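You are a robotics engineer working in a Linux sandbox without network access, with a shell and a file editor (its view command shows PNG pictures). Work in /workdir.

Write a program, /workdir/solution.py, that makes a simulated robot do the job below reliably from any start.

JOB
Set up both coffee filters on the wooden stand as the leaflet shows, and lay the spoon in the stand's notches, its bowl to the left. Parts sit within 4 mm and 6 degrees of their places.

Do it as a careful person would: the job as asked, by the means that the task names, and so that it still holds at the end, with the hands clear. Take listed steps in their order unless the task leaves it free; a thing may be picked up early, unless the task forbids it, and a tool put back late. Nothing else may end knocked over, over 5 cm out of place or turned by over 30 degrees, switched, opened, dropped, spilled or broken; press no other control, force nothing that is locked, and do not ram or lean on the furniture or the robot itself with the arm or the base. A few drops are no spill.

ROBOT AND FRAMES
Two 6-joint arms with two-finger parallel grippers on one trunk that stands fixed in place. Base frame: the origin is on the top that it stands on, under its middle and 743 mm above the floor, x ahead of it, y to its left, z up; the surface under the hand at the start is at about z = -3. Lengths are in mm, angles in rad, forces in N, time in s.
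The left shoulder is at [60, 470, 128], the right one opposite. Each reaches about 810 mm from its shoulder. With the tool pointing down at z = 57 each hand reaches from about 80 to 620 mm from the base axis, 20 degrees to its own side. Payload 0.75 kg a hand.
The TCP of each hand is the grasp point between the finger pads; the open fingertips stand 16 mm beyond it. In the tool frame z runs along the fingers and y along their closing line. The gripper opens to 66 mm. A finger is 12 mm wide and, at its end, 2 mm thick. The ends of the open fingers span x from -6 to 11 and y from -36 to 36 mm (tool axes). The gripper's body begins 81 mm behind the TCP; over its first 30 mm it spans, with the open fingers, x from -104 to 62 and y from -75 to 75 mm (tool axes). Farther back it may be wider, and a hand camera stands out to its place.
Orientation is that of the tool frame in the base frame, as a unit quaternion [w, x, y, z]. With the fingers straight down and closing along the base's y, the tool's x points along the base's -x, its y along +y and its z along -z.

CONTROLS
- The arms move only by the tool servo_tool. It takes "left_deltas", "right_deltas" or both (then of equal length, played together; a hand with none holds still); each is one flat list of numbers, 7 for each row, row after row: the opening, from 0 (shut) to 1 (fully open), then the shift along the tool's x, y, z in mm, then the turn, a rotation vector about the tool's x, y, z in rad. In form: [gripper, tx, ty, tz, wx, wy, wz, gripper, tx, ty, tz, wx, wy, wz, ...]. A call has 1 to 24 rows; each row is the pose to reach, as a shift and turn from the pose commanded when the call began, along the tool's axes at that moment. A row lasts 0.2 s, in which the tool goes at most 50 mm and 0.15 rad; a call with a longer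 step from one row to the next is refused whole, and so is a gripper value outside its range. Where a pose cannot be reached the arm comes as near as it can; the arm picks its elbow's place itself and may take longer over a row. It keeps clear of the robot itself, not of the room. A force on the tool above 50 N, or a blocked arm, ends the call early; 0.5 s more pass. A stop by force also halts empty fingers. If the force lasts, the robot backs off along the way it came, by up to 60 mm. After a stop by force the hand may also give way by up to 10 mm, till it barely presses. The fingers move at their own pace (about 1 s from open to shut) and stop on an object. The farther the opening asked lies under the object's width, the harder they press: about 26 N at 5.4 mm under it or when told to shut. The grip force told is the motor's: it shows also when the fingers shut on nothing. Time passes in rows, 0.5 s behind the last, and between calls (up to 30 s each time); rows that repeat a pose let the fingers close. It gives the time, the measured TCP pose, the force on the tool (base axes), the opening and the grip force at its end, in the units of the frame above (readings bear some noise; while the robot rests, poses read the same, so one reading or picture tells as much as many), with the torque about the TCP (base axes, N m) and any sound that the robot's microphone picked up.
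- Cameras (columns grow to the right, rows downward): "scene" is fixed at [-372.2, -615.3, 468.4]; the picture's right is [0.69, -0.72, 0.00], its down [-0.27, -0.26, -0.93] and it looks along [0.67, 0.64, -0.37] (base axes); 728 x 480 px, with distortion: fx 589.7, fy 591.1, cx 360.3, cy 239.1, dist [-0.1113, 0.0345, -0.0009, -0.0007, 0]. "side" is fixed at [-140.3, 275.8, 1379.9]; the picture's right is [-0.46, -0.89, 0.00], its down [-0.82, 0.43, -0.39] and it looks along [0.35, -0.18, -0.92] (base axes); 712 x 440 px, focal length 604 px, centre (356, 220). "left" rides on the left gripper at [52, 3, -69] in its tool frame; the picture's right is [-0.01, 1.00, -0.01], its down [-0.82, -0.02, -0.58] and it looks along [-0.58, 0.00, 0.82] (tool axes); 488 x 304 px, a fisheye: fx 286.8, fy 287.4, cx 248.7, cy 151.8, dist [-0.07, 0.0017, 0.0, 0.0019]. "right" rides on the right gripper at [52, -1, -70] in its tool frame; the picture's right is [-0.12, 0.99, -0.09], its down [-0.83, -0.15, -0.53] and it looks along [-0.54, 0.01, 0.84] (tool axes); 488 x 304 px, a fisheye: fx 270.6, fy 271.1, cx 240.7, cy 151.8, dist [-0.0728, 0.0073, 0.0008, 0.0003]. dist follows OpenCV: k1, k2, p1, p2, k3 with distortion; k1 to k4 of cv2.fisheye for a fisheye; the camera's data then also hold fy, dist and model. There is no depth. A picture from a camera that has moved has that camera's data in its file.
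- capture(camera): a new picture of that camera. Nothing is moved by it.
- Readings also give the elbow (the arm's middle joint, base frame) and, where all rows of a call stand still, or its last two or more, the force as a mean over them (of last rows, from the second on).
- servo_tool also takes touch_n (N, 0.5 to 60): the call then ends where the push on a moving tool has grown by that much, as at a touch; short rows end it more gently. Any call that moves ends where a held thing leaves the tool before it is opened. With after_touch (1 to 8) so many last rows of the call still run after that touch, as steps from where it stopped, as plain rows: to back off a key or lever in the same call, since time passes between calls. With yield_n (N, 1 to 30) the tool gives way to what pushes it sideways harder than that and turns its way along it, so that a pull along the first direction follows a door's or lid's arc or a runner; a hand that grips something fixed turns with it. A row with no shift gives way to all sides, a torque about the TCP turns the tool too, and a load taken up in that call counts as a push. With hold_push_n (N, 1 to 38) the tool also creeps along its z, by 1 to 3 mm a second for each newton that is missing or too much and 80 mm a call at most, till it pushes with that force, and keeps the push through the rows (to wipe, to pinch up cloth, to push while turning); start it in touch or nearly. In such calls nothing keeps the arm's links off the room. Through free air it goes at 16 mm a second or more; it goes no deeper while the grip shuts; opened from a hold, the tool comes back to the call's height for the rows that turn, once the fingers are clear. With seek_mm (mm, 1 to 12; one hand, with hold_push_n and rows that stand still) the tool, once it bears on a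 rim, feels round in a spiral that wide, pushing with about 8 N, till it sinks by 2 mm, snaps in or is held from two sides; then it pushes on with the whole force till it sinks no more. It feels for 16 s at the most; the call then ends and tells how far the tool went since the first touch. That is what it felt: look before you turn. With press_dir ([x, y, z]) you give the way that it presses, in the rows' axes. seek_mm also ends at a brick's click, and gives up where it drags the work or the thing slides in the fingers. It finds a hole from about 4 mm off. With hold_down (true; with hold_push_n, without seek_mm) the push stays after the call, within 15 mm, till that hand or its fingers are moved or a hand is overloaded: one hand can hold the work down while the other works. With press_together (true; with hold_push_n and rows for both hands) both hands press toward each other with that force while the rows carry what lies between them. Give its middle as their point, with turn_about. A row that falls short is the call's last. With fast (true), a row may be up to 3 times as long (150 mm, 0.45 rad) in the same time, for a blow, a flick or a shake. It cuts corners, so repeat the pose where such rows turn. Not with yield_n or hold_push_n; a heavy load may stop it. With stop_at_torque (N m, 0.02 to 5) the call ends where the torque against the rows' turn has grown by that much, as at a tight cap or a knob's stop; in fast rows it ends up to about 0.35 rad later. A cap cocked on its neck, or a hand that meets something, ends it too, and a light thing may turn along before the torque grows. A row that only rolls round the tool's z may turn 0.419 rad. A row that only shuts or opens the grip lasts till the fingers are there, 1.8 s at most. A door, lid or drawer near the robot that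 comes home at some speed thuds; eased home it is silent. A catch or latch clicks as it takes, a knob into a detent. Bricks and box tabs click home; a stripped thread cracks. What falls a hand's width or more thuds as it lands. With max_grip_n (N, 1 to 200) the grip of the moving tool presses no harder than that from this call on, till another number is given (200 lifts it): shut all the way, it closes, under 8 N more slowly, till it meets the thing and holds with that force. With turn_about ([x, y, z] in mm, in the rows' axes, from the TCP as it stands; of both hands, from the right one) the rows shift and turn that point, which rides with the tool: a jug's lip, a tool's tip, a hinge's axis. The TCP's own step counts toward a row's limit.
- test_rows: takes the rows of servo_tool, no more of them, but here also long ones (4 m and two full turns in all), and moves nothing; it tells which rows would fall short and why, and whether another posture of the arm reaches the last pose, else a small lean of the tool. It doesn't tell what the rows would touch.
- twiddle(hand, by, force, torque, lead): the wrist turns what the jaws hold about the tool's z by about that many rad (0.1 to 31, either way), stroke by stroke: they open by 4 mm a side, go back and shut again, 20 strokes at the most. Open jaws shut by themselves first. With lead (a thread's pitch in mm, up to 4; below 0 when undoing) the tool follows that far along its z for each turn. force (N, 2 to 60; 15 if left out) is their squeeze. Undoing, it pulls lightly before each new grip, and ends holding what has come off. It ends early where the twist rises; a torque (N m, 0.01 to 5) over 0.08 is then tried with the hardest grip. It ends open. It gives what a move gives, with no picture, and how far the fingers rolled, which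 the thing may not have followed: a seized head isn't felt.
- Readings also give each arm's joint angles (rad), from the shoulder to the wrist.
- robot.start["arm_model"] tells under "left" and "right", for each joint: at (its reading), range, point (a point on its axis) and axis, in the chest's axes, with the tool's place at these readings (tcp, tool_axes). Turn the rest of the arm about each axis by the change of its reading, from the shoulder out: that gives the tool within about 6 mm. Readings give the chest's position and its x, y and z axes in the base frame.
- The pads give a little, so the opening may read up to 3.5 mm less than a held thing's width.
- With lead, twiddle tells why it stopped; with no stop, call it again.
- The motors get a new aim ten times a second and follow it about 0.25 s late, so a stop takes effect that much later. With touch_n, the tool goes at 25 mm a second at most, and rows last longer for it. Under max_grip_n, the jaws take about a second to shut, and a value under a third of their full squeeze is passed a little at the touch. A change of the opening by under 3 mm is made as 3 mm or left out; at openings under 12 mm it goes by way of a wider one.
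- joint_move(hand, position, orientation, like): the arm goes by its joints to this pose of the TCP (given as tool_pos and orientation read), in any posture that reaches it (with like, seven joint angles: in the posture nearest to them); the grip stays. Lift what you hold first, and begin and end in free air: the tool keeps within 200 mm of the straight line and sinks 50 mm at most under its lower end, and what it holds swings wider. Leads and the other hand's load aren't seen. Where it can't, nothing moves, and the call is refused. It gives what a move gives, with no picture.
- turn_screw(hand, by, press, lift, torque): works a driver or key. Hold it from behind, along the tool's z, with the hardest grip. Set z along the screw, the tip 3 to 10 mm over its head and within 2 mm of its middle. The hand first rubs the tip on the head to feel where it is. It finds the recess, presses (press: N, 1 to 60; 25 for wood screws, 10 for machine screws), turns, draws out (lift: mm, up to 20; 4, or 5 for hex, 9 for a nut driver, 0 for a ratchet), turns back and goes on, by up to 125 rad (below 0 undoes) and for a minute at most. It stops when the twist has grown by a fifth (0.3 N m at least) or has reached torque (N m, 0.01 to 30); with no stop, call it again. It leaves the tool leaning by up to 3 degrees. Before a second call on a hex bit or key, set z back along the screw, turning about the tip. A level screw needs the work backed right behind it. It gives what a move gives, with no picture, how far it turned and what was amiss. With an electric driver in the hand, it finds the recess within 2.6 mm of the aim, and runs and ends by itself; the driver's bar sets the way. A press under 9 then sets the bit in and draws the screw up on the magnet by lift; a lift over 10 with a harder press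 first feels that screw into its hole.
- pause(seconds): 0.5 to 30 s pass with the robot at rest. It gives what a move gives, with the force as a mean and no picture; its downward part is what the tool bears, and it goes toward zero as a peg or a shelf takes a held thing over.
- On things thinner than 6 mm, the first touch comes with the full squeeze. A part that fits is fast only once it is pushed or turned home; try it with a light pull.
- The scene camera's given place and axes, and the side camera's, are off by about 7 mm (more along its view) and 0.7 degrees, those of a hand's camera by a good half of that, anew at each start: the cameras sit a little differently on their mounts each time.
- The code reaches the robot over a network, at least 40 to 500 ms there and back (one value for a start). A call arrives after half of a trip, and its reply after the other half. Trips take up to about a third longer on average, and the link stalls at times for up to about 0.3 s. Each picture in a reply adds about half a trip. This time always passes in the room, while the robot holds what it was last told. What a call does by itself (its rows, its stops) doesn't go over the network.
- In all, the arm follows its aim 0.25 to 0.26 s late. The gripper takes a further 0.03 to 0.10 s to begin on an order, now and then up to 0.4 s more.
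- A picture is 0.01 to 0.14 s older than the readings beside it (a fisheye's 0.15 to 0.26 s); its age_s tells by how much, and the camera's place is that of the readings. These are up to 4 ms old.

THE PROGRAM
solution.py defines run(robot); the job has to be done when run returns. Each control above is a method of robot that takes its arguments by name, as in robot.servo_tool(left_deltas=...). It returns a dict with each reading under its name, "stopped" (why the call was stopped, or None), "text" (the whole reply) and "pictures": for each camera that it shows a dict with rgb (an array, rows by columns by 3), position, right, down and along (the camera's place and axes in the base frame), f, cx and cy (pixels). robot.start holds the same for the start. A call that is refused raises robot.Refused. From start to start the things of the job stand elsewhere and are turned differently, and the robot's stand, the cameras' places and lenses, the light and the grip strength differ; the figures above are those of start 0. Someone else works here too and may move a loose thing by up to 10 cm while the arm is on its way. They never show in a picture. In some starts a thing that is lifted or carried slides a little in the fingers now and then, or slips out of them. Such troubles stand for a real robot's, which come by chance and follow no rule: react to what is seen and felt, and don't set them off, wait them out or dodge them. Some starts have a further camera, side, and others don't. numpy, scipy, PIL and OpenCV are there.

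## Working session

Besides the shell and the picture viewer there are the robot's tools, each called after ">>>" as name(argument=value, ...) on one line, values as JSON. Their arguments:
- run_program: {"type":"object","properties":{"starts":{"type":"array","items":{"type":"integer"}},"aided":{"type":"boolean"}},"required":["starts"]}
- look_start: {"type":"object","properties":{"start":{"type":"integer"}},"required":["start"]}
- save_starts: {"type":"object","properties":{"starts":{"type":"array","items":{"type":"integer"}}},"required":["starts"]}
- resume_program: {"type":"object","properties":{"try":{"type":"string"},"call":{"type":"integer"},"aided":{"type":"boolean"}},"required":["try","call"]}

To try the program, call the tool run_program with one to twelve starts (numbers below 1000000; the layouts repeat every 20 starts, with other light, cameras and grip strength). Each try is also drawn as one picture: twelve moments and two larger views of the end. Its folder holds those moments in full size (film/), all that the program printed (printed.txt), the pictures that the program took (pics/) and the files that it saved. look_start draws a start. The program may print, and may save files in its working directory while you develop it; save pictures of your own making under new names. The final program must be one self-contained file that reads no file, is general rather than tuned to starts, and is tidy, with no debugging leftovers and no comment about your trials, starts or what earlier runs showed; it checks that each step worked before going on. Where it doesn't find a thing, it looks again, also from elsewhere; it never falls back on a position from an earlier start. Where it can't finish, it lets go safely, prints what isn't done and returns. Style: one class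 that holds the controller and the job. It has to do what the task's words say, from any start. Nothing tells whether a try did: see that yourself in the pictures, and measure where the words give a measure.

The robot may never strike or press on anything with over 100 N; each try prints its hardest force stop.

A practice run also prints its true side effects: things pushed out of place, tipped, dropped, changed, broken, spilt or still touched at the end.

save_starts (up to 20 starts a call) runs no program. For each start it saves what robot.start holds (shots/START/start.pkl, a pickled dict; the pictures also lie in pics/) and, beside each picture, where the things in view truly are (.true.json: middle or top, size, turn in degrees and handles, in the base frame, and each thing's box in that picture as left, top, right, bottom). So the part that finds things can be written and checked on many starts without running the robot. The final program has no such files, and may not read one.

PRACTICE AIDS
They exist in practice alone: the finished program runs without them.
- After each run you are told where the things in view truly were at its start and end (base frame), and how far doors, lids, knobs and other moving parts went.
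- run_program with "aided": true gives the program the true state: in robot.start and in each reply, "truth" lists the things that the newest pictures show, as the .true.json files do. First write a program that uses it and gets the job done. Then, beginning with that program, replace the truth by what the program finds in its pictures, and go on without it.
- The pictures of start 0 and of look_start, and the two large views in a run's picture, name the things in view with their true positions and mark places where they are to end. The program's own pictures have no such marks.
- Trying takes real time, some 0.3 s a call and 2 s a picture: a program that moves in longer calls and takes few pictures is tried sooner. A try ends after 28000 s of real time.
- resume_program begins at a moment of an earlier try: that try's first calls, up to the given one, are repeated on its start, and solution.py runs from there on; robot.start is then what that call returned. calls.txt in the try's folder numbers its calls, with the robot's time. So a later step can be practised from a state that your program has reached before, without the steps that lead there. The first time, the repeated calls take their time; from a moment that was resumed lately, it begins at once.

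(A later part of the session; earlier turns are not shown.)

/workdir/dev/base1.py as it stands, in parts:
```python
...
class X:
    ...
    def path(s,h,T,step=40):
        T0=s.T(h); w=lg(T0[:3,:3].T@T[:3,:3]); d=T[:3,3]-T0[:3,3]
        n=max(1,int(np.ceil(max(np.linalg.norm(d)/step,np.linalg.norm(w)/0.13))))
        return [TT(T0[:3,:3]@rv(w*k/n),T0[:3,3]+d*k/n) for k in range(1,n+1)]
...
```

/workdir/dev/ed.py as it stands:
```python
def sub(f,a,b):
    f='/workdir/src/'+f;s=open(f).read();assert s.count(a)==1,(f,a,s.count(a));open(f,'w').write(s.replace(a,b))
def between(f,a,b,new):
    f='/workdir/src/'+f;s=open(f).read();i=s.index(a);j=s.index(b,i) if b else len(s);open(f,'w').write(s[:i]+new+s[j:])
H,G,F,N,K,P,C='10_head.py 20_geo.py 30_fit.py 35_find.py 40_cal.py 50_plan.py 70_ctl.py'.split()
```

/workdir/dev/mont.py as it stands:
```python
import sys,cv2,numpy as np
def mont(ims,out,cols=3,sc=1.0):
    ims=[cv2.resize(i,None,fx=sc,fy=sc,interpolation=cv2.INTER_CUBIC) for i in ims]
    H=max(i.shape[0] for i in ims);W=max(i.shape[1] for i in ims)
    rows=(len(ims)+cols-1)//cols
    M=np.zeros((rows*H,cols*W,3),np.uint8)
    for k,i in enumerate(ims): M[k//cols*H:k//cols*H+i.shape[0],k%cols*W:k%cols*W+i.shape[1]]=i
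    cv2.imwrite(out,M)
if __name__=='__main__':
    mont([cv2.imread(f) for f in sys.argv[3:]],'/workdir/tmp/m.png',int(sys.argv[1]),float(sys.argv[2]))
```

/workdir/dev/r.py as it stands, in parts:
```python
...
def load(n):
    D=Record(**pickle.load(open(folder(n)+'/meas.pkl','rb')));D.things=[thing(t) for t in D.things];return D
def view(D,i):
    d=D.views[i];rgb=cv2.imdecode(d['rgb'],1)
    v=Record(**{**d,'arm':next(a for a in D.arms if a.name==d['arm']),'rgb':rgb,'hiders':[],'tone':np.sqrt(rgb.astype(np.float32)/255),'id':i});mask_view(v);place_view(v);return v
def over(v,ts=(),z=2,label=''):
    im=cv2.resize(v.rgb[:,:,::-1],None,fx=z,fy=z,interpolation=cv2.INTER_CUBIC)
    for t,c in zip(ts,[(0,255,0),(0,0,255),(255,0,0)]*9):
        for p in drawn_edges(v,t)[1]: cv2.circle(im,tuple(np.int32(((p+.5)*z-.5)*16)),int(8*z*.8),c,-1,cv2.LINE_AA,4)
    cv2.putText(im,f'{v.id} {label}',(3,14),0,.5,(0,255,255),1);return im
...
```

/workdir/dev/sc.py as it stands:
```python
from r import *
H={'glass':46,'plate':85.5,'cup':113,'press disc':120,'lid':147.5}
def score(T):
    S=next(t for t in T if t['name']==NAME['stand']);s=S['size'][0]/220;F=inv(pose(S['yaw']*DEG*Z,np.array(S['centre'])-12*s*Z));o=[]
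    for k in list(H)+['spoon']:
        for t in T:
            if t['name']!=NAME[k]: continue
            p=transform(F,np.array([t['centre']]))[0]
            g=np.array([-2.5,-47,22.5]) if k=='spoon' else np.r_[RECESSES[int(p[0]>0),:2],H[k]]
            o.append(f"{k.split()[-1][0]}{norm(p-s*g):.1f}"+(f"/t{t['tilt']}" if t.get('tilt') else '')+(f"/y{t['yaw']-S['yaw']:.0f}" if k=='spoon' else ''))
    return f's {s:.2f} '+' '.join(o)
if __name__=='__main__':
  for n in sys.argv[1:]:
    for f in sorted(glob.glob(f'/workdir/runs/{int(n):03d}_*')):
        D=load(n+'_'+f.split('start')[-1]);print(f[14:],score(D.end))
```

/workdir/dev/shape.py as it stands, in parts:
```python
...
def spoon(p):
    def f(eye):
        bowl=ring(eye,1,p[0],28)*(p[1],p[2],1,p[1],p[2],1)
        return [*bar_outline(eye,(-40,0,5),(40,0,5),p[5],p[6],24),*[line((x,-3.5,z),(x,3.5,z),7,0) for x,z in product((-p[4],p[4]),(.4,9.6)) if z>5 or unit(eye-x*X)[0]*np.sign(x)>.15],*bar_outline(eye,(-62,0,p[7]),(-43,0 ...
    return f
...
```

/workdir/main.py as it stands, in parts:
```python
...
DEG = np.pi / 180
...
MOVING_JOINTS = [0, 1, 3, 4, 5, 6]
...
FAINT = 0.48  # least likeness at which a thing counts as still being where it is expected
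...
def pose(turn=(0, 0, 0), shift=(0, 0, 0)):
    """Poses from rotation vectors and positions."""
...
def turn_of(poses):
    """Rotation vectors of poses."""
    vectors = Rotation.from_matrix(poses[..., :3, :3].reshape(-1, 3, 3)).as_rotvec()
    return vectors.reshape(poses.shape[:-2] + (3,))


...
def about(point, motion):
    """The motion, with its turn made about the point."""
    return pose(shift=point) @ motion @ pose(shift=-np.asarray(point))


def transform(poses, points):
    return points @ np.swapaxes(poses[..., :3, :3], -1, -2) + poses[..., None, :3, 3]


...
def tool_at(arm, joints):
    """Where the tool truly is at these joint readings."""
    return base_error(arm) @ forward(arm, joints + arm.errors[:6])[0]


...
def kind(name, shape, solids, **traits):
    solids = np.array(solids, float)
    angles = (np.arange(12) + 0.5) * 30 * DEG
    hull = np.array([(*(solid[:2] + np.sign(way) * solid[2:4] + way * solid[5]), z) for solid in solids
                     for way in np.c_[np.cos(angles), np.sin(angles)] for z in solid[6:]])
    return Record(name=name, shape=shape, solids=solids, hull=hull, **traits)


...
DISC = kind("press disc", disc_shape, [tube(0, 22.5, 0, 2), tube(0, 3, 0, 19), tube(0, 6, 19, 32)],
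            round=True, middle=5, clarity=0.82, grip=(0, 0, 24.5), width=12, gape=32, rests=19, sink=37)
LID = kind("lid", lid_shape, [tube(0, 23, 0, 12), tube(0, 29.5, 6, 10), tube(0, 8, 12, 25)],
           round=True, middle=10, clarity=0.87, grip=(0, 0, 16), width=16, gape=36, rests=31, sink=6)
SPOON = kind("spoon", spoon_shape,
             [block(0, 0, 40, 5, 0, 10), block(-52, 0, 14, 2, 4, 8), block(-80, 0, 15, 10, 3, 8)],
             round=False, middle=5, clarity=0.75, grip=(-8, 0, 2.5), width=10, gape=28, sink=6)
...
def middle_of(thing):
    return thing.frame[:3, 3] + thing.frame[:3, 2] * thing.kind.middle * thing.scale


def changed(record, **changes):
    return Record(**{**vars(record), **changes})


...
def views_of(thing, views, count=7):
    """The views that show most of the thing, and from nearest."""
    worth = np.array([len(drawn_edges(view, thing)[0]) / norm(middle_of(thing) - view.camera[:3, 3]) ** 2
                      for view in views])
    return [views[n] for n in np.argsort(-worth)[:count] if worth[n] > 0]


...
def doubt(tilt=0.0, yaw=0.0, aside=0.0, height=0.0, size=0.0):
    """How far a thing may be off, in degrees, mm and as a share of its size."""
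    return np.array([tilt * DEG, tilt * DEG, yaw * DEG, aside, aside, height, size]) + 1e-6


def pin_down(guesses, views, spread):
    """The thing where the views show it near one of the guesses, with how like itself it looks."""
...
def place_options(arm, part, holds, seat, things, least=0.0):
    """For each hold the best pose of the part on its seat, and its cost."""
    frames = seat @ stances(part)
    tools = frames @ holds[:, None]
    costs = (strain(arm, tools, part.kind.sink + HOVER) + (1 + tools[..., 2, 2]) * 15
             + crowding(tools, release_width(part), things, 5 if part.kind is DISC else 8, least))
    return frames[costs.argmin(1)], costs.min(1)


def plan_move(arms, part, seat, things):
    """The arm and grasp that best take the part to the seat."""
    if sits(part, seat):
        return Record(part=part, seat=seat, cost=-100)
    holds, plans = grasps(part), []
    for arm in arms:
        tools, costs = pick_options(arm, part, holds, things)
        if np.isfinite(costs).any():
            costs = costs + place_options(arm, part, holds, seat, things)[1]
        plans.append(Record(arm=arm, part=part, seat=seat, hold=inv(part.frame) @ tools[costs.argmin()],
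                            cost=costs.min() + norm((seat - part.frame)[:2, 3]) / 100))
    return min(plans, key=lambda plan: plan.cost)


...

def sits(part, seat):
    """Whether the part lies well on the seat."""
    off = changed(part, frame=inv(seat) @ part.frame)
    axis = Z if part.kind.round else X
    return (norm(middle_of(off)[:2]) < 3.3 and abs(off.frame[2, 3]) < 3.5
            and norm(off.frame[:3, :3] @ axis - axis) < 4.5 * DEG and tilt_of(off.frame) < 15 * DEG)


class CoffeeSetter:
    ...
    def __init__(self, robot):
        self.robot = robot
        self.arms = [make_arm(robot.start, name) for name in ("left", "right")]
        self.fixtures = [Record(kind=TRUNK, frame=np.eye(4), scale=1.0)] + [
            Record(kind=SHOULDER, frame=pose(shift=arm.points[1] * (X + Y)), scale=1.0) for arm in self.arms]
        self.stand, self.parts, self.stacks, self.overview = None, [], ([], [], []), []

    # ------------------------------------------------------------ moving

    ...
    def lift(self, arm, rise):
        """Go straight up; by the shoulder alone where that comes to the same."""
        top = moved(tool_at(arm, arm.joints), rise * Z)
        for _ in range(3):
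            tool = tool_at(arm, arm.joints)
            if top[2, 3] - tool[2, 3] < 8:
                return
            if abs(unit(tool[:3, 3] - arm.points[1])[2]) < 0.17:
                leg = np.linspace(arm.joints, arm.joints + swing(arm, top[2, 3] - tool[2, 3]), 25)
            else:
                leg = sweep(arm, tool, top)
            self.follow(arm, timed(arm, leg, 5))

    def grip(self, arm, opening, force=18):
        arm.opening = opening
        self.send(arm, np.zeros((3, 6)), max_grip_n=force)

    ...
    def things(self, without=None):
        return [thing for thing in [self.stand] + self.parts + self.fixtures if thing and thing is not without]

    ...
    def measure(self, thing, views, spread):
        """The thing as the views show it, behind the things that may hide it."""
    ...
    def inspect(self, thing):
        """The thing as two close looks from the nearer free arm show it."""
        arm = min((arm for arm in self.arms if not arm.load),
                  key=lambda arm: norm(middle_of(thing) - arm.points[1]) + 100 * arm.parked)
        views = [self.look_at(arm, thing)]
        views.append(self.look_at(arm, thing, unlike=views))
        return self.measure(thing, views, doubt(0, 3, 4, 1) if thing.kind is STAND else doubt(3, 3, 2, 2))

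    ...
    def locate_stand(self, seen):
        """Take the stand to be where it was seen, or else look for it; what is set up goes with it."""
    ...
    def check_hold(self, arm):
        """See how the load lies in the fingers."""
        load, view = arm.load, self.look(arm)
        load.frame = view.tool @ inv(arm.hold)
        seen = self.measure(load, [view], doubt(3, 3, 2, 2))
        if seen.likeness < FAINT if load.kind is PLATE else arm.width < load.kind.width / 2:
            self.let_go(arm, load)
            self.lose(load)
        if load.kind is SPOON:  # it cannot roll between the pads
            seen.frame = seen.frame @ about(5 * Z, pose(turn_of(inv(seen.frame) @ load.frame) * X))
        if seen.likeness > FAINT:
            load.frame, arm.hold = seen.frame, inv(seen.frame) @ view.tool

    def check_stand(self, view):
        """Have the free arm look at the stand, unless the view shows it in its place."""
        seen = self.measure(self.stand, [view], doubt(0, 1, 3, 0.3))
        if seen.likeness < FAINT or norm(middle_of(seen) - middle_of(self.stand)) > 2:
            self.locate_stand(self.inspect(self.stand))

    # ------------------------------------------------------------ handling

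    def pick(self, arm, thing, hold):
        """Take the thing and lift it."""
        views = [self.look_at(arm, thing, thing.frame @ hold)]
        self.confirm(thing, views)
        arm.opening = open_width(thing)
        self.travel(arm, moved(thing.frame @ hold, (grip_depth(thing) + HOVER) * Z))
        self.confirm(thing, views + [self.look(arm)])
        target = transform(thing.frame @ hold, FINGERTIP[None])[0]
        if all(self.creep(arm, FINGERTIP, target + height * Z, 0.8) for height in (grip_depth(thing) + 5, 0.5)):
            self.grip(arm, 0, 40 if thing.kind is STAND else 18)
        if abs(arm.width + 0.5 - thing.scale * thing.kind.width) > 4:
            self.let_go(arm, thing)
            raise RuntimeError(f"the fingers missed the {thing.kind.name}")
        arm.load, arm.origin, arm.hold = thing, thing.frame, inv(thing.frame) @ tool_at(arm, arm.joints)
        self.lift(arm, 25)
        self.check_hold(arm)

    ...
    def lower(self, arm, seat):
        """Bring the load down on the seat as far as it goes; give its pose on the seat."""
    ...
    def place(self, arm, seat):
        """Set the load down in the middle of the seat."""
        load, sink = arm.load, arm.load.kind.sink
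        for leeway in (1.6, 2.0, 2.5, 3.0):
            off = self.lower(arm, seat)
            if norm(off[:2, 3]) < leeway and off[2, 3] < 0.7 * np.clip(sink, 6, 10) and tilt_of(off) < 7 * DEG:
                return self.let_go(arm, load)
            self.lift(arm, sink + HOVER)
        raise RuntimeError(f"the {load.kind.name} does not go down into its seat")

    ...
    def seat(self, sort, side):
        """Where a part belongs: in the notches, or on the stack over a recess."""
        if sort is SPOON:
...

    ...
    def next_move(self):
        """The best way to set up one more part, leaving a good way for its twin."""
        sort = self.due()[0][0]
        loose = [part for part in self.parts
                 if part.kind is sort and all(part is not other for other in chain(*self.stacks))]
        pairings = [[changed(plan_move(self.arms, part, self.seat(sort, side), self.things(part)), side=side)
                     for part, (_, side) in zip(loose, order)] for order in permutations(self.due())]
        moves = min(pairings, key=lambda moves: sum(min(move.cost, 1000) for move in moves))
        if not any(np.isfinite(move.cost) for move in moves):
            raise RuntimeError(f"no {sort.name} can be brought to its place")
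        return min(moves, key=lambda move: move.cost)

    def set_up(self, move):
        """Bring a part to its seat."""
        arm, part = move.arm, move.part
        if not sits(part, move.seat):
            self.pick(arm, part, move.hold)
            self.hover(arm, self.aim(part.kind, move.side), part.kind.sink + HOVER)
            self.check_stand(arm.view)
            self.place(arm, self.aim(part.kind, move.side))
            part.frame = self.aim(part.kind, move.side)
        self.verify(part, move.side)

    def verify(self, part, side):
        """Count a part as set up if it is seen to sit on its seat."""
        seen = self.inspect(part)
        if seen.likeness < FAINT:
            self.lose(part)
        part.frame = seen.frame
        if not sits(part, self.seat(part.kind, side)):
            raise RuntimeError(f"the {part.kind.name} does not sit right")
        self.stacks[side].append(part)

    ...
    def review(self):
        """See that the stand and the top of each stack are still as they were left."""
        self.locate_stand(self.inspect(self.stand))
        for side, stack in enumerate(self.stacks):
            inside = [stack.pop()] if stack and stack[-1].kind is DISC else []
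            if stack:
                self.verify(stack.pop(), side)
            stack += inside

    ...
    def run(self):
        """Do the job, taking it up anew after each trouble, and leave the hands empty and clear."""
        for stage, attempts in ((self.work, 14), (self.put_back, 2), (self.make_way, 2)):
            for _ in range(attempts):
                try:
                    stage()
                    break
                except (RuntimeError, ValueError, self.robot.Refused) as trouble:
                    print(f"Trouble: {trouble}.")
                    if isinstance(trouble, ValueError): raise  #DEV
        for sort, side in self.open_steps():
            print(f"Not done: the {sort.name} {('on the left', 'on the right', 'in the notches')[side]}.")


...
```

```bash
cd /workdir && python3 - <<'E'
import sys;sys.path.insert(0,'dev')
from ed import *
sub(F,'width=12, gape=32','width=12, gape=21')
sub(P,'''least))
    return frames[''','''least))
    costs -= 3 * bool(arm.load) * (norm(turn_of(tools @ inv(tool_at(arm, arm.joints))), axis=-1) < 7 * DEG)
    return frames[''')
sub(P,'''    """For each hold the best pose of the part on its seat, and its cost."""''','''    """For each hold the best pose of the part on its seat, and its cost; a load keeps its stance if it can."""''')
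sub(P,'''def plan_move(arms, part, seat, things):
    """The arm and grasp that best take the part to the seat."""
    if sits(part, seat):''','''def squared(spoon, tool):
    """The spoon's pose once the flat pads have shut on its square handle."""
    local = inv(tool) @ spoon.frame
    middle = transform(local, spoon.scale * np.array([[spoon.kind.grip[0], 0, spoon.kind.middle]]))[0]
    turn = np.cross(local[:3, 1] * np.sign(local[1, 1]), Y)
    return tool @ about(middle, pose(turn, -middle * Y)) @ local


def plan_move(arms, part, seat, things, leeway=0.0):
    """The arm and grasp that best take the part to the seat; no arm if it sits there already."""
    if sits(part, seat, leeway):''')
sub(P,'Record(part=part, seat=seat, cost=-100)','Record(arm=None, part=part, cost=-100)')
sub(P,'def sits(part, seat):','def sits(part, seat, leeway):')
sub(P,'[:2]) < 3.3 and','[:2]) < leeway and')
sub(H,'HOVER =','LEEWAY = 2.4, 3.5  # how far a part may lie aside: what is aimed for, and what is put up with\nHOVER =')
sub(C,'''None, [], ([], [], []), []
''','''None, [], ([], [], []), []
        self.leeway = LEEWAY[0]
''')
sub(C,'''        if load.kind is SPOON:  # it cannot roll between the pads
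            seen.frame = seen.frame @ about(5 * Z, pose(turn_of(inv(seen.frame) @ load.frame) * X))
        if seen.likeness > FAINT:
''','''        if seen.likeness > FAINT and load.kind is not SPOON:  # too little of the spoon shows
''')
between(C,'    def check_stand','    # ------------------------------------------------------------ handling','''    def check_stand(self, view, stack):
        """Have the free arm look at the stand, unless the view shows it or the stack in its place."""
        for thing in [self.stand] + stack:
            seen = self.measure(thing, [view], doubt(0, 1, 3, 0.3))
            if seen.likeness > FAINT and norm(middle_of(seen) - middle_of(thing)) < 2:
                return
        self.locate_stand(self.inspect(self.stand))

''')
sub(C,'self.check_stand(arm.view)','self.check_stand(arm.view, self.stacks[move.side])')
sub(C,'''        arm.load, arm.origin, arm.hold = thing, thing.frame, inv(thing.frame) @ tool_at(arm, arm.joints)
''','''        tool = tool_at(arm, arm.joints)
        arm.load, arm.origin = thing, thing.frame
        arm.hold = inv(squared(thing, tool) if thing.kind is SPOON else thing.frame) @ tool
''')
sub(C,'''        for leeway in (1.6, 2.0, 2.5, 3.0):
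            off = self.lower(arm, seat)
            if norm(off[:2, 3]) < leeway and off[2, 3] < 0.7 * np.clip(sink, 6, 10) and''','''        highest = 10 if load.kind in (DISC, SPOON) else 4.2  # these two may slide in the fingers unseen
        for leeway in (1.6, 2.0, 2.5, 3.0):
            off = self.lower(arm, seat)
            if norm(off[:2, 3]) < leeway and off[2, 3] < highest and''')
sub(C,'''        pairings = [[changed(plan_move(self.arms, part, self.seat(sort, side), self.things(part)), side=side)
''','''        pairings = [[changed(plan_move(self.arms, part, self.seat(sort, side), self.things(part), self.leeway), side=side)
''')
sub(C,'        if not sits(part, move.seat):\n','        if arm:\n')
sub(C,'self.verify(part, move.side)','self.verify(part, move.side, self.leeway)')
sub(C,'def verify(self, part, side):','def verify(self, part, side, leeway):')
sub(C,'self.seat(part.kind, side)):','self.seat(part.kind, side), leeway):')
sub(C,'self.verify(stack.pop(), side)','self.verify(stack.pop(), side, LEEWAY[1])')
sub(C,'''                    print(f"Trouble: {trouble}.")
''','''                    print(f"Trouble: {trouble}.")
                    self.leeway = min(self.leeway + 0.15, LEEWAY[1])
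''')
E
./mk dev/log.py; cat runs/025_start6/printed.txt; tail -3 runs/025_start6/calls.txt | cut -c1-200; ls runs/025_start6/pics | tail -4; ls runs/025_start6/film; du -sh runs
```

```text
Trouble: the glass was not where it should be.
calls 1044 pics 149 clock 1989 real 1553 cpu 108
1043 1987.1 s servo_tool
1044 1988.7 s servo_tool
1045 1988.9 s capture
990_right.json
990_right.png
993_right.json
993_right.png
00_0s.png
01_48s.png
02_109s.png
03_180s.png
04_308s.png
05_474s.png
06_721s.png
07_890s.png
08_1096s.png
09_1354s.png
10_1752s.png
11_1989s.png
1.5G	runs
```

>>> run_program(starts=[11,12,14,16,17,18,19,2], aided=true)

```text
start 11: the program ran to its end; ended at 1686 s after 1052 calls; force stops 0; side effects: none; picture: runs/026_start11/film.png
truly, at the start (base frame, mm): wooden coffee stand middle [365.0, 75.0, 16.0], turned -84.0 degrees; coffee glass middle [304.0, 298.0, 40.0], turned -116.0 degrees; filter plate middle [386.0, 388.0, 14.0], turned 6.0 degrees; filter cup middle [181.0, 302.0, 32.0], turned 161.0 degrees; coffee press disc middle [183.0, 24.0, 16.0], turned -83.0 degrees; filter lid middle [257.0, 380.0, 17.0], turned -48.0 degrees; coffee glass middle [406.0, -77.0, 40.0], turned -59.0 degrees; filter plate middle [451.0, -240.0, 14.0], turned 66.0 degrees; filter cup middle [283.0, -83.0, 32.0], turned 106.0 degrees; coffee press disc middle [162.0, -82.0, 11.0], turned -122.0 degrees; filter lid middle [305.0, -279.0, 14.0], turned 176.0 degrees; coffee spoon middle [248.0, 75.0, 22.0], turned 82.0 degrees; white board middle [327.0, 77.0, -1.0], turned -86.0 degrees; spoon rest middle [251.0, 102.0, 14.0], turned 82.0 degrees; coffee set leaflet middle [582.0, 87.0, 127.0], turned -83.0 degrees
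truly, at the end (base frame, mm): wooden coffee stand middle [365.0, 75.0, 16.0], turned -84.0 degrees; coffee glass middle [376.0, 133.0, 50.0], turned -142.0 degrees; filter plate middle [376.0, 132.0, 89.0], turned 11.0 degrees; filter cup middle [376.0, 132.0, 116.0], turned 167.0 degrees; coffee press disc middle [375.0, 131.0, 123.0], turned 28.0 degrees; filter lid middle [377.0, 131.0, 150.0], turned -42.0 degrees; coffee glass middle [389.0, 21.0, 50.0], turned -53.0 degrees; filter plate middle [390.0, 21.0, 89.0], turned 68.0 degrees; filter cup middle [391.0, 21.0, 116.0], turned 113.0 degrees; coffee press disc middle [391.0, 20.0, 123.0], turned -86.0 degrees; filter lid middle [390.0, 20.0, 150.0], turned -47.0 degrees; coffee spoon middle [319.0, 72.0, 27.0], turned -84.0 degrees; red gift box left lid wing middle [276.0, -766.0, -4.0], turned to 0.0 degrees (shut 90.0, open 0.0); red gift box left inner wall middle [115.0, -694.0, -4.0], turned to -0.0 degrees (shut 90.0, open 0.0); red gift box left back ear middle [198.0, -764.0, -4.0], turned to 0.0 degrees (shut 90.0, open 0.0); red gift box left wall top middle [117.0, -726.0, -4.0], turned to -0.0 degrees (shut 90.0, open 0.0)
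truly, parts that move: red gift box left lid wing turns from 90 (shut) to 0 (open) degrees: 0 at the start, 0 to 0 on the way, 0 at the end; red gift box left inner wall turns from 90 (shut) to 0 (open) degrees: -0 at the start, -0 to -0 on the way, -0 at the end; red gift box left back ear turns from 90 (shut) to 0 (open) degrees: 0 at the start, 0 to 0 on the way, 0 at the end; red gift box left wall top turns from 90 (shut) to 0 (open) degrees: -0 at the start, -0 to -0 on the way, -0 at the end; light switch rocker turns from -7 (shut) to 7 (open) degrees: 7 at the start, 7 to 7 on the way, 7 at the end
Trouble: the press disc does not sit right.
calls 1051 pics 132 clock 1685 real 1462 cpu 92

start 12: the program ran to its end; ended at 2188 s after 1130 calls; force stops 0; side effects: none; picture: runs/026_start12/film.png
truly, at the start (base frame, mm): wooden coffee stand middle [398.0, 78.0, 17.0], turned 92.0 degrees; coffee glass middle [105.0, 241.0, 32.0], turned 9.0 degrees; filter plate middle [406.0, 499.0, 7.0], turned -106.0 degrees; filter cup middle [383.0, 316.0, 33.0], turned 22.0 degrees; coffee press disc middle [301.0, 318.0, 21.0], turned -141.0 degrees; filter lid middle [234.0, 413.0, 18.0], turned -43.0 degrees; coffee glass middle [315.0, -267.0, 32.0], turned -82.0 degrees; filter plate middle [218.0, -144.0, 7.0], turned 33.0 degrees; filter cup middle [449.0, -258.0, 24.0], turned -13.0 degrees; coffee press disc middle [220.0, -7.0, 18.0], turned -107.0 degrees; filter lid middle [392.0, -137.0, 18.0], turned 13.0 degrees; coffee spoon middle [282.0, 132.0, 23.0], turned 111.0 degrees; spoon rest middle [272.0, 158.0, 15.0], turned 111.0 degrees; white board middle [352.0, 136.0, 1.0], turned -85.0 degrees; coffee set leaflet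 middle [599.0, 179.0, 128.0], turned -84.0 degrees
truly, at the end (base frame, mm): wooden coffee stand middle [396.0, 79.0, 17.0], turned -88.0 degrees; coffee glass middle [412.0, 135.0, 51.0], turned 11.0 degrees; filter plate middle [412.0, 135.0, 91.0], turned -109.0 degrees; filter cup middle [411.0, 135.0, 118.0], turned 23.0 degrees; coffee press disc middle [412.0, 135.0, 125.0], turned -140.0 degrees; filter lid middle [412.0, 134.0, 153.0], turned -41.0 degrees; coffee glass middle [416.0, 25.0, 51.0], turned -80.0 degrees; filter plate middle [416.0, 25.0, 91.0], turned 32.0 degrees; filter cup middle [417.0, 26.0, 118.0], turned -13.0 degrees; coffee press disc middle [417.0, 27.0, 125.0], turned -29.0 degrees; filter lid middle [417.0, 26.0, 153.0], turned 13.0 degrees; coffee spoon middle [349.0, 81.0, 28.0], turned -89.0 degrees; red gift box left lid wing middle [314.0, -728.0, -3.0], turned to 0.0 degrees (shut 90.0, open 0.0); red gift box left inner wall middle [152.0, -659.0, -3.0], turned to -0.0 degrees (shut 90.0, open 0.0); red gift box left back ear middle [236.0, -728.0, -3.0], turned to 0.0 degrees (shut 90.0, open 0.0); red gift box left wall top middle [155.0, -691.0, -3.0], turned to -0.0 degrees (shut 90.0, open 0.0)
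truly, parts that move: red gift box left lid wing turns from 90 (shut) to 0 (open) degrees: 0 at the start, 0 to 0 on the way, 0 at the end; red gift box left inner wall turns from 90 (shut) to 0 (open) degrees: -0 at the start, -0 to -0 on the way, -0 at the end; red gift box left back ear turns from 90 (shut) to 0 (open) degrees: 0 at the start, 0 to 0 on the way, 0 at the end; red gift box left wall top turns from 90 (shut) to 0 (open) degrees: -0 at the start, -0 to -0 on the way, -0 at the end; red gift box left outer wall turns from 90 (shut) to 0 (open) degrees: -0 at the start, -0 to -0 on the way, -0 at the end; light switch rocker turns from -7 (shut) to 7 (open) degrees: 7 at the start, 7 to 7 on the way, 7 at the end
Trouble: the plate was not where it should be.
calls 1129 pics 162 clock 2188 real 1849 cpu 112

start 14: the program ran to its end; ended at 1553 s after 892 calls; force stops 0; side effects: none; picture: runs/026_start14/film.png
truly, at the start (base frame, mm): wooden coffee stand middle [280.0, 5.0, 17.0], turned -84.0 degrees; coffee glass middle [-9.0, 115.0, 31.0], turned 165.0 degrees; filter plate middle [278.0, 365.0, 7.0], turned -98.0 degrees; filter cup middle [195.0, 185.0, 33.0], turned -159.0 degrees; coffee press disc middle [93.0, 94.0, 21.0], turned 64.0 degrees; filter lid middle [174.0, 266.0, 18.0], turned -103.0 degrees; coffee glass middle [168.0, -144.0, 41.0], turned 118.0 degrees; filter plate middle [362.0, -269.0, 15.0], turned -57.0 degrees; filter cup middle [157.0, -253.0, 33.0], turned 24.0 degrees; coffee press disc middle [55.0, -105.0, 11.0], turned 55.0 degrees; filter lid middle [237.0, -374.0, 13.0], turned 172.0 degrees; coffee spoon middle [162.0, -14.0, 23.0], turned 78.0 degrees; coffee set leaflet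 middle [501.0, -17.0, 128.0], turned -83.0 degrees; white board middle [241.0, -10.0, 0.0], turned -83.0 degrees; spoon rest middle [167.0, 12.0, 15.0], turned 78.0 degrees
truly, at the end (base frame, mm): wooden coffee stand middle [280.0, 5.0, 17.0], turned -84.0 degrees; coffee glass middle [290.0, 62.0, 51.0], turned 170.0 degrees; filter plate middle [291.0, 62.0, 90.0], turned -152.0 degrees; filter cup middle [291.0, 61.0, 117.0], turned -153.0 degrees; coffee press disc middle [292.0, 61.0, 124.0], turned 68.0 degrees; filter lid middle [292.0, 62.0, 151.0], turned -96.0 degrees; coffee glass middle [303.0, -48.0, 51.0], turned 94.0 degrees; filter plate middle [302.0, -48.0, 90.0], turned -55.0 degrees; filter cup middle [303.0, -47.0, 117.0], turned 63.0 degrees; coffee press disc middle [304.0, -48.0, 124.0], turned 60.0 degrees; filter lid middle [304.0, -48.0, 151.0], turned -62.0 degrees; coffee spoon middle [234.0, 2.0, 28.0], turned -84.0 degrees
truly, parts that move: red gift box left inner wall turns from 90 (shut) to 0 (open) degrees: -0 at the start, -0 to -0 on the way, -0 at the end
Trouble: the plate was not where it should be.
calls 891 pics 131 clock 1553 real 1359 cpu 105

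start 16: the program ran to its end; ended at 1952 s after 1138 calls; force stops 0; side effects: none; picture: runs/026_start16/film.png
truly, at the start (base frame, mm): wooden coffee stand middle [392.0, 33.0, 19.0], turned -100.0 degrees; coffee glass middle [393.0, 283.0, 45.0], turned -13.0 degrees; filter plate middle [424.0, 413.0, 8.0], turned 43.0 degrees; filter cup middle [197.0, 303.0, 27.0], turned -23.0 degrees; coffee press disc middle [190.0, -69.0, 20.0], turned -153.0 degrees; filter lid middle [537.0, 304.0, 10.0], turned -67.0 degrees; coffee glass middle [108.0, -320.0, 35.0], turned -44.0 degrees; filter plate middle [452.0, -265.0, 17.0], turned -92.0 degrees; filter cup middle [156.0, -202.0, 27.0], turned -141.0 degrees; coffee press disc middle [334.0, -319.0, 21.0], turned -120.0 degrees; filter lid middle [315.0, -156.0, 20.0], turned 127.0 degrees; coffee spoon middle [270.0, 36.0, 26.0], turned 74.0 degrees; spoon rest middle [278.0, 65.0, 17.0], turned 74.0 degrees; white board middle [347.0, 36.0, 2.0], turned -95.0 degrees; coffee set leaflet middle [616.0, 16.0, 129.0], turned -94.0 degrees
truly, at the end (base frame, mm): wooden coffee stand middle [392.0, 33.0, 19.0], turned -100.0 degrees; coffee glass middle [422.0, 89.0, 56.0], turned -7.0 degrees; filter plate middle [422.0, 89.0, 98.0], turned 50.0 degrees; filter cup middle [422.0, 88.0, 128.0], turned -17.0 degrees; coffee press disc middle [422.0, 89.0, 135.0], turned -74.0 degrees; filter lid middle [421.0, 88.0, 165.0], turned -61.0 degrees; coffee glass middle [401.0, -30.0, 56.0], turned -39.0 degrees; filter plate middle [402.0, -31.0, 98.0], turned -89.0 degrees; filter cup middle [401.0, -31.0, 128.0], turned -165.0 degrees; coffee press disc middle [401.0, -31.0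, 135.0], turned -34.0 degrees; filter lid middle [400.0, -31.0, 165.0], turned 132.0 degrees; coffee spoon middle [344.0, 45.0, 31.0], turned -100.0 degrees
truly, parts that move: red gift box left inner wall turns from 90 (shut) to 0 (open) degrees: -0 at the start, -0 to -0 on the way, -0 at the end; red gift box left wall top turns from 90 (shut) to 0 (open) degrees: -0 at the start, -0 to -0 on the way, -0 at the end
Trouble: the cup was not where it should be.
calls 1137 pics 167 clock 1952 real 1707 cpu 118

start 17: the program ran to its end; ended at 1542 s after 862 calls; force stops 0; side effects: none; picture: runs/026_start17/film.png
truly, at the start (base frame, mm): wooden coffee stand middle [379.0, 13.0, 19.0], turned -90.0 degrees; coffee glass middle [351.0, 193.0, 42.0], turned -78.0 degrees; filter plate middle [295.0, 306.0, 17.0], turned 0.0 degrees; filter cup middle [264.0, 196.0, 35.0], turned -1.0 degrees; coffee press disc middle [78.0, 285.0, 13.0], turned 113.0 degrees; filter lid middle [156.0, 194.0, 10.0], turned 97.0 degrees; coffee glass middle [413.0, -156.0, 42.0], turned 176.0 degrees; filter plate middle [400.0, -347.0, 14.0], turned -168.0 degrees; filter cup middle [318.0, -236.0, 35.0], turned -50.0 degrees; coffee press disc middle [204.0, -209.0, 19.0], turned 63.0 degrees; filter lid middle [226.0, -303.0, 19.0], turned -45.0 degrees; coffee spoon middle [260.0, -5.0, 25.0], turned -82.0 degrees; white board middle [338.0, 7.0, 3.0], turned -86.0 degrees; spoon rest middle [263.0, -32.0, 17.0], turned -82.0 degrees; coffee set leaflet middle [609.0, -6.0, 130.0], turned -87.0 degrees
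truly, at the end (base frame, mm): wooden coffee stand middle [379.0, 13.0, 19.0], turned -90.0 degrees; coffee glass middle [396.0, 67.0, 52.0], turned -79.0 degrees; filter plate middle [396.0, 68.0, 91.0], turned 5.0 degrees; filter cup middle [396.0, 67.0, 117.0], turned 0.0 degrees; coffee press disc middle [397.0, 67.0, 124.0], turned 113.0 degrees; filter lid middle [396.0, 67.0, 151.0], turned 94.0 degrees; coffee glass middle [396.0, -43.0, 52.0], turned 175.0 degrees; filter plate middle [396.0, -43.0, 91.0], turned 17.0 degrees; filter cup middle [396.0, -43.0, 117.0], turned -50.0 degrees; coffee press disc middle [397.0, -42.0, 124.0], turned 32.0 degrees; filter lid middle [397.0, -43.0, 151.0], turned -45.0 degrees; coffee spoon middle [335.0, 14.0, 30.0], turned -90.0 degrees; light switch rocker middle [684.0, 554.0, 501.0], turned to 7.0 degrees (shut -7.0, open 7.0)
truly, parts that move: light switch rocker turns from -7 (shut) to 7 (open) degrees: 7 at the start, 7 to 7 on the way, 7 at the end
Trouble: the cup does not sit right.
calls 861 pics 126 clock 1542 real 1332 cpu 107

start 18: the program ran to its end; ended at 1691 s after 1015 calls; force stops 0; side effects: none; picture: runs/026_start18/film.png
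truly, at the start (base frame, mm): wooden coffee stand middle [365.0, -33.0, 21.0], turned -89.0 degrees; coffee glass middle [266.0, 244.0, 43.0], turned 60.0 degrees; filter plate middle [473.0, 276.0, 18.0], turned -111.0 degrees; filter cup middle [309.0, 135.0, 35.0], turned 177.0 degrees; coffee press disc middle [479.0, 376.0, 14.0], turned 176.0 degrees; filter lid middle [191.0, 290.0, 13.0], turned -62.0 degrees; coffee glass middle [403.0, -183.0, 43.0], turned 11.0 degrees; filter plate middle [422.0, -337.0, 18.0], turned 29.0 degrees; filter cup middle [171.0, -247.0, 31.0], turned 160.0 degrees; coffee press disc middle [309.0, -219.0, 24.0], turned 144.0 degrees; filter lid middle [168.0, -345.0, 17.0], turned 125.0 degrees; coffee spoon middle [258.0, -39.0, 26.0], turned 80.0 degrees; spoon rest middle [263.0, -14.0, 18.0], turned 80.0 degrees; white board middle [331.0, -36.0, 5.0], turned -93.0 degrees; coffee set leaflet middle [600.0, -65.0, 132.0], turned -94.0 degrees
truly, at the end (base frame, mm): wooden coffee stand middle [365.0, -33.0, 21.0], turned -89.0 degrees; coffee glass middle [380.0, 20.0, 52.0], turned 61.0 degrees; filter plate middle [381.0, 20.0, 88.0], turned 163.0 degrees; filter cup middle [381.0, 18.0, 114.0], turned 178.0 degrees; coffee press disc middle [382.0, 17.0, 120.0], turned 131.0 degrees; filter lid middle [382.0, 19.0, 146.0], turned -62.0 degrees; coffee glass middle [381.0, -85.0, 52.0], turned 11.0 degrees; filter plate middle [381.0, -84.0, 88.0], turned 32.0 degrees; filter cup middle [382.0, -83.0, 114.0], turned 72.0 degrees; coffee press disc middle [383.0, -83.0, 120.0], turned 143.0 degrees; filter lid middle [383.0, -83.0, 146.0], turned 9.0 degrees; coffee spoon middle [323.0, -30.0, 31.0], turned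 -89.0 degrees
truly, parts that move: light switch rocker turns from -7 (shut) to 7 (open) degrees: 7 at the start, 7 to 7 on the way, 7 at the end; red gift box left inner wall turns from 90 (shut) to 0 (open) degrees: -0 at the start, -0 to -0 on the way, -0 at the end
Trouble: the fingers missed the cup.
Trouble: the cup was not where it should be.
calls 1014 pics 141 clock 1691 real 1497 cpu 113

start 19: the program ran to its end; ended at 2843 s after 1590 calls; force stops 0; side effects: none; picture: runs/026_start19/film.png
truly, at the start (base frame, mm): wooden coffee stand middle [305.0, -14.0, 14.0], turned -91.0 degrees; coffee glass middle [53.0, 138.0, 28.0], turned 60.0 degrees; filter plate middle [403.0, 326.0, 9.0], turned -179.0 degrees; filter cup middle [360.0, 193.0, 29.0], turned 17.0 degrees; coffee press disc middle [129.0, -108.0, 18.0], turned -76.0 degrees; filter lid middle [167.0, 368.0, 5.0], turned 121.0 degrees; coffee glass middle [306.0, -176.0, 37.0], turned 86.0 degrees; filter plate middle [294.0, -318.0, 12.0], turned -83.0 degrees; filter cup middle [168.0, -227.0, 29.0], turned -39.0 degrees; coffee press disc middle [30.0, -105.0, 9.0], turned -27.0 degrees; filter lid middle [152.0, -327.0, 15.0], turned -161.0 degrees; coffee spoon middle [176.0, -3.0, 20.0], turned 89.0 degrees; coffee set leaflet middle [515.0, -18.0, 126.0], turned -91.0 degrees; white board middle [266.0, -13.0, -2.0], turned -91.0 degrees; spoon rest middle [177.0, 23.0, 12.0], turned 89.0 degrees
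truly, at the end (base frame, mm): wooden coffee stand middle [305.0, -14.0, 14.0], turned -91.0 degrees; coffee glass middle [323.0, 39.0, 46.0], turned 61.0 degrees; filter plate middle [323.0, 38.0, 84.0], turned 67.0 degrees; filter cup middle [323.0, 39.0, 110.0], turned 14.0 degrees; coffee press disc middle [323.0, 39.0, 117.0], turned -77.0 degrees; filter lid middle [167.0, 368.0, 5.0], turned 121.0 degrees; coffee glass middle [321.0, -68.0, 46.0], turned 83.0 degrees; filter plate middle [322.0, -68.0, 84.0], turned -86.0 degrees; filter cup middle [323.0, -67.0, 110.0], turned -40.0 degrees; coffee press disc middle [323.0, -66.0, 117.0], turned -28.0 degrees; filter lid middle [323.0, -67.0, 143.0], turned -160.0 degrees; coffee spoon middle [176.0, -3.0, 20.0], turned 89.0 degrees; light switch rocker middle [662.0, 499.0, 496.0], turned to 7.0 degrees (shut -7.0, open 7.0)
truly, parts that move: light switch rocker turns from -7 (shut) to 7 (open) degrees: 7 at the start, 7 to 7 on the way, 7 at the end
Trouble: the cup was not where it should be.
Trouble: the cup does not sit right.
Trouble: no lid can be brought to its place.
Trouble: no lid can be brought to its place.
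Trouble: no lid can be brought to its place.
Trouble: no lid can be brought to its place.
Trouble: no lid can be brought to its place.
Trouble: no lid can be brought to its place.
Trouble: no lid can be brought to its place.
Trouble: the cup does not sit right.
Trouble: no lid can be brought to its place.
Trouble: no lid can be brought to its place.
Trouble: no lid can be brought to its place.
Trouble: no lid can be brought to its place.
Not done: the lid on the left.
Not done: the spoon in the notches.
calls 1589 pics 322 clock 2843 real 2258 cpu 178

start 2: the program ran to its end; ended at 1755 s after 1077 calls; force stops 0; side effects: none; picture: runs/026_start2/film.png
truly, at the start (base frame, mm): wooden coffee stand middle [404.0, 35.0, 19.0], turned -99.0 degrees; coffee glass middle [371.0, 246.0, 45.0], turned -41.0 degrees; filter plate middle [495.0, 383.0, 8.0], turned -68.0 degrees; filter cup middle [230.0, 274.0, 33.0], turned 26.0 degrees; coffee press disc middle [177.0, 368.0, 14.0], turned 125.0 degrees; filter lid middle [387.0, 381.0, 15.0], turned -106.0 degrees; coffee glass middle [180.0, -71.0, 35.0], turned 121.0 degrees; filter plate middle [393.0, -342.0, 7.0], turned 141.0 degrees; filter cup middle [295.0, -122.0, 36.0], turned -121.0 degrees; coffee press disc middle [214.0, -340.0, 14.0], turned 163.0 degrees; filter lid middle [166.0, -191.0, 10.0], turned 9.0 degrees; coffee spoon middle [280.0, 54.0, 25.0], turned 86.0 degrees; spoon rest middle [282.0, 83.0, 16.0], turned 86.0 degrees; white board middle [360.0, 41.0, 1.0], turned -94.0 degrees; coffee set leaflet middle [608.0, 10.0, 129.0], turned -94.0 degrees
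truly, at the end (base frame, mm): wooden coffee stand middle [404.0, 34.0, 19.0], turned -99.0 degrees; coffee glass middle [434.0, 89.0, 55.0], turned -35.0 degrees; filter plate middle [433.0, 89.0, 98.0], turned 174.0 degrees; filter cup middle [433.0, 88.0, 127.0], turned 74.0 degrees; coffee press disc middle [434.0, 88.0, 135.0], turned -95.0 degrees; filter lid middle [432.0, 88.0, 164.0], turned 153.0 degrees; coffee glass middle [413.0, -29.0, 55.0], turned 126.0 degrees; filter plate middle [413.0, -29.0, 98.0], turned 145.0 degrees; filter cup middle [415.0, -28.0, 127.0], turned -116.0 degrees; coffee press disc middle [416.0, -27.0, 135.0], turned 169.0 degrees; filter lid middle [414.0, -27.0, 164.0], turned 15.0 degrees; coffee spoon middle [356.0, 46.0, 31.0], turned -100.0 degrees; red gift box left lid wing middle [183.0, -785.0, -2.0], turned to 0.0 degrees (shut 90.0, open 0.0)
truly, parts that move: red gift box left lid wing turns from 90 (shut) to 0 (open) degrees: 0 at the start, 0 to 0 on the way, 0 at the end; light switch rocker turns from -7 (shut) to 7 (open) degrees: 7 at the start, 7 to 7 on the way, 7 at the end; red gift box left inner wall turns from 90 (shut) to 0 (open) degrees: -0 at the start, -0 to -0 on the way, -0 at the end; red gift box left wall top turns from 90 (shut) to 0 (open) degrees: -0 at the start, -0 to -0 on the way, -0 at the end
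Trouble: the glass does not sit right.
calls 1076 pics 154 clock 1755 real 1481 cpu 105
```

```bash
cd /workdir; python3 dev/sc.py 26; for n in 11 17 2 19; do echo "== $n"; ./lg 26_$n | grep -m1 -B8 'not sit' | grep -vE 'creep|placed' | cut -c1-80; done; echo == 18; ./lg 26_18 | grep -B7 'fingers missed'; grep -c creepFAIL runs/026*/log.txt | paste -s; grep -h SURVEY runs/026_start19/log.txt; grep STOP runs/026*/log.txt | cut -c1-110
```

```text
026_start11 s 0.99 g1.4 g0.9 p1.0 p1.6 c0.9 c2.6 d2.2 d3.0 l1.1 l2.2 s1.0/y0
026_start12 s 1.00 g0.6 g1.3 p0.8 p1.4 c1.2 c2.6 d0.6 d3.5 l1.7 l2.6 s1.2/y-1
026_start14 s 0.99 g2.0 g0.6 p1.0 p1.5 c1.2 c1.2 d0.9 d0.7 l0.4 l0.7 s1.0/y0
026_start16 s 1.07 g0.8 g0.8 p0.6 p2.1 c1.2 c1.7 d0.6 d1.6 l1.1 l1.7 s1.5/y0
026_start17 s 0.98 g1.0 g1.4 p0.7 p1.4 c1.2 c1.6 d1.0 d0.7 l1.0 l1.4 s2.5/y0
026_start18 s 0.92 g1.3 g1.7 p1.4 p1.8 c1.0 c1.5 d2.4 d1.6 l1.3 l1.5 s2.0/y0
026_start19 s 0.95 g0.3 g0.6 p0.9 p1.0 c0.1 c1.9 d0.4 d2.4 l389.4 l1.9 s84.9/y180
026_start2 s 1.07 g2.1 g1.0 p1.4 p0.9 c2.4 c1.4 d2.8 d2.7 l2.4 l1.4 s2.1/y-1
== 11
682 land 26 off [0.2 0.6 0.2] [-10.2, 13.9, -1.8]
682 LOWERED disc [0.6 0.4 0.2] tilt 2.5
684 grip 17 -> 17.2 0.0 [-0.3 0.4 -0.5]
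685 lift 32 n1 went [-1. 1.5 27.1]
692 meas disc [88, 89] like 1.14 d [1.8 -0.1 0.3] tilt 0.0>0.5
692 FAIL set_up the disc does not sit right
== 17
467 land 15 off [-0.8 -1. 1.] [-10.5, -14.3, -2.8]
469 meas cup [73] like 1.01 d [-0.3 -0.2 0.3] tilt 2.0>1.9
469 LOWERED cup [-0.6 -1.4 1.2] tilt 1.9
471 grip 64 -> 63.4 0.0 [0. 0.6 0.2]
472 lift 38 n1 went [-0.5 -1.6 39.]
479 meas cup [74, 75] like 0.97 d [-0.9 -1.9 0.5] tilt 0.0>0.5
479 FAIL set_up the cup does not sit right
== 2
294 land 20 off [0.6 -0.5 1.] [-12.7, 12.6, -3.4]
296 meas glass [70] like 1.28 d [0. -0. 0.] tilt 1.2>1.1
296 LOWERED glass [1.1 -0.4 1.3] tilt 1.1
298 grip 66 -> 65.9 0.0 [0.3 -0.3 0.]
299 lift 40 n1 went [-0.1 0.4 35.7]
306 meas glass [71, 72] like 1.42 d [1.8 -1.8 -1.7] tilt 0.0>0.2
306 FAIL set_up the glass does not sit right
== 19
== 18
369 meas cup [64] like 1.04 d [1.6 -0.9 -2.4] tilt 0.9>0.8
372 meas cup [64, 65] like 1.01 d [-1.8 1.4 5.] tilt 0.8>0.3
378 creep 6 from [-2. 0.2 -11.9] to [0.9 -0.2 0.3] j3 108
386 creep 8 from [0.9 -0.2 -17.2] to [-0.1 0.3 -0.4] j3 110
387 grip 0 -> 0.0 0.1 [-0.4 0.6 -2.3]
389 grip 61 -> 60.7 0.1 [0. 0. 0.]
390 lift 37 n1 went [2.1 -3.3 37.1]
390 FAIL pick the fingers missed the cup
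runs/026_start11/log.txt:0	runs/026_start12/log.txt:0	runs/026_start14/log.txt:0	runs/026_start16/log.txt:0	runs/026_start17/log.txt:0	runs/026_start18/log.txt:0	runs/026_start19/log.txt:0	runs/026_start2/log.txt:0
 318 SURVEY stand [307.1 -12.7   4.4] -91 s 0.949 like 0.98 li1.06 pl1.06 cu0.97 cu0.96 sp0.82 pl0.81 pr0.79 pr0.75 gl1.05 gl1.03
```

```bash
cd /workdir && grep -h SURVEY runs/02[56]*/log.txt | sed 's/SURVEY.*like//' ; python3 - <<'E'
import sys;sys.path.insert(0,'/workdir/dev')
from r import *
D=load('26_19');t=Record(kind=LID,frame=pose(shift=(169,368,-5)),scale=.95)
vs=views_of(t,[view(D,i) for i in range(16)],3);ims=[over(v,[t],1) for v in vs]
r=pin_down([t],vs,doubt(5,0,4,4));print(r.likeness,r.frame[:3,3])
mont(ims,'tmp/m.png',3)
for n,a,b in (('26_11',656,682),('26_2',274,294)):
    D=load(n);T=[t for t in D.trace if a<=t[0]<=b];Q=np.array([t[4] for t in T])[:,MOVING_JOINTS];np.set_printoptions(precision=1)
    for j in range(6): print(j+1,np.round((Q[:,j]-Q[0,j])/DEG/.088).astype(int))
E
```

```text
 108  1.04 pr1.08 pl1.02 pr1.02 cu1.01 cu1.00 sp0.99 li0.98 li0.94 pl0.92 gl1.01 gl1.00
 108  1.00 cu1.01 pr1.00 li0.98 cu0.98 li0.96 sp0.90 pr0.89 pl0.85 pl0.76 gl1.01 gl0.95
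 108  1.07 pr1.11 pl1.10 li1.08 li1.04 cu1.03 cu1.03 pr0.99 sp0.95 pl0.86 gl1.11 gl1.04
 108  1.05 pl1.08 li1.08 pr1.03 li1.03 cu1.02 cu0.99 sp0.95 pl0.93 pr0.83 gl1.12 gl0.93
 108  1.02 pl1.03 cu1.01 cu1.01 sp0.98 pr0.97 li0.96 li0.94 pr0.93 pl0.92 gl1.01 gl0.98
 108  1.01 cu1.03 li1.01 pl1.00 li1.00 cu0.99 pr0.98 pr0.93 sp0.89 pl0.84 gl1.10 gl1.10
 108  1.01 cu0.99 li0.99 pl0.98 li0.97 cu0.94 pl0.93 pr0.83 pr0.77 sp0.76 gl1.03 gl0.98
 108  1.07 cu1.06 cu1.04 pl1.03 li1.03 li1.00 sp0.97 pr0.88 pr0.86 pl0.86 gl1.13 gl1.04
 107  1.04 li1.09 li0.99 cu0.98 cu0.97 pl0.96 sp0.94 pr0.93 pr0.92 pl0.87 gl0.92 gl0.91
 108  1.05 cu1.07 li1.03 pl1.02 cu1.00 li1.00 pr0.95 sp0.93 pr0.91 pl0.89 gl1.04 gl0.92
 318  0.98 li1.06 pl1.06 cu0.97 cu0.96 sp0.82 pl0.81 pr0.79 pr0.75 gl1.05 gl1.03
 212  1.11 pl1.14 li1.10 cu1.05 sp1.03 pr1.00 cu1.00 li0.98 pl0.93 gl1.14 gl1.05 pr0.75
1.1037512954259647 [166.1 368.8  -6.2]
1 [0 0 0 0 0 0 0 0 0 0 0 0 0 0 0 0 0 0 0 0 0 0 0 0 0 0 0]
2 [ 0  0  0  0  0  0  0  0  0  0  0  0  5  5  6  7  9  9  9 10 10 10 10 10 12 14 16]
3 [ 0  5  5  5 -1 -1 -1 -1 -1 -1 -1 -1  0 -1  0  3  4  4  4  1  1  1  3  3  3  3  1]
4 [ 0  0 -3 -2 -1 -1 -1 -1 -1  1  1  1  1  1 -2 -2  0  0  0  0  0  0  0  3  3  3 -1]
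5 [  0  -3  -2  -2  -1  -7  -2   0  -2  -1   1   1   1  -2  -7  -7  -1   0   0 -10  -7  -7  -6  -2  -2  -3  -1]
6 [ 0 -1 -1 -1 -1 -1 -1 -1 -1 -1 -1 -1 -1 -1 -1 -1 -1 -1 -1 -1 -1 -1 -1 -1 -1 -1 -1]
1 [0 0 0 0 0 0 0 0 0 0 0 0 0 0 0 0 0 0 0 0 0]
2 [ 0  0  0  0  0  0  0  0  0  0  0  0  0  0  1  3  5 10 10 10 14]
3 [ 0  0  0  0  0  0  0  0  0  0 -1 -2 -2 -2 -2 -2 -2  1  0 -1 -5]
4 [ 0  0  0  0  0  6  3  3 -1 -1 -1  5  5  1  1  1  1  1  1  1  1]
5 [0 0 0 0 4 4 5 5 4 1 1 3 3 3 5 4 4 4 5 0 5]
6 [ 0  0  0  0  0  0 -1 -1 -1 -1 -1 -1 -1  1 -4 -4 -4 -4 -4 -4 -4]
```

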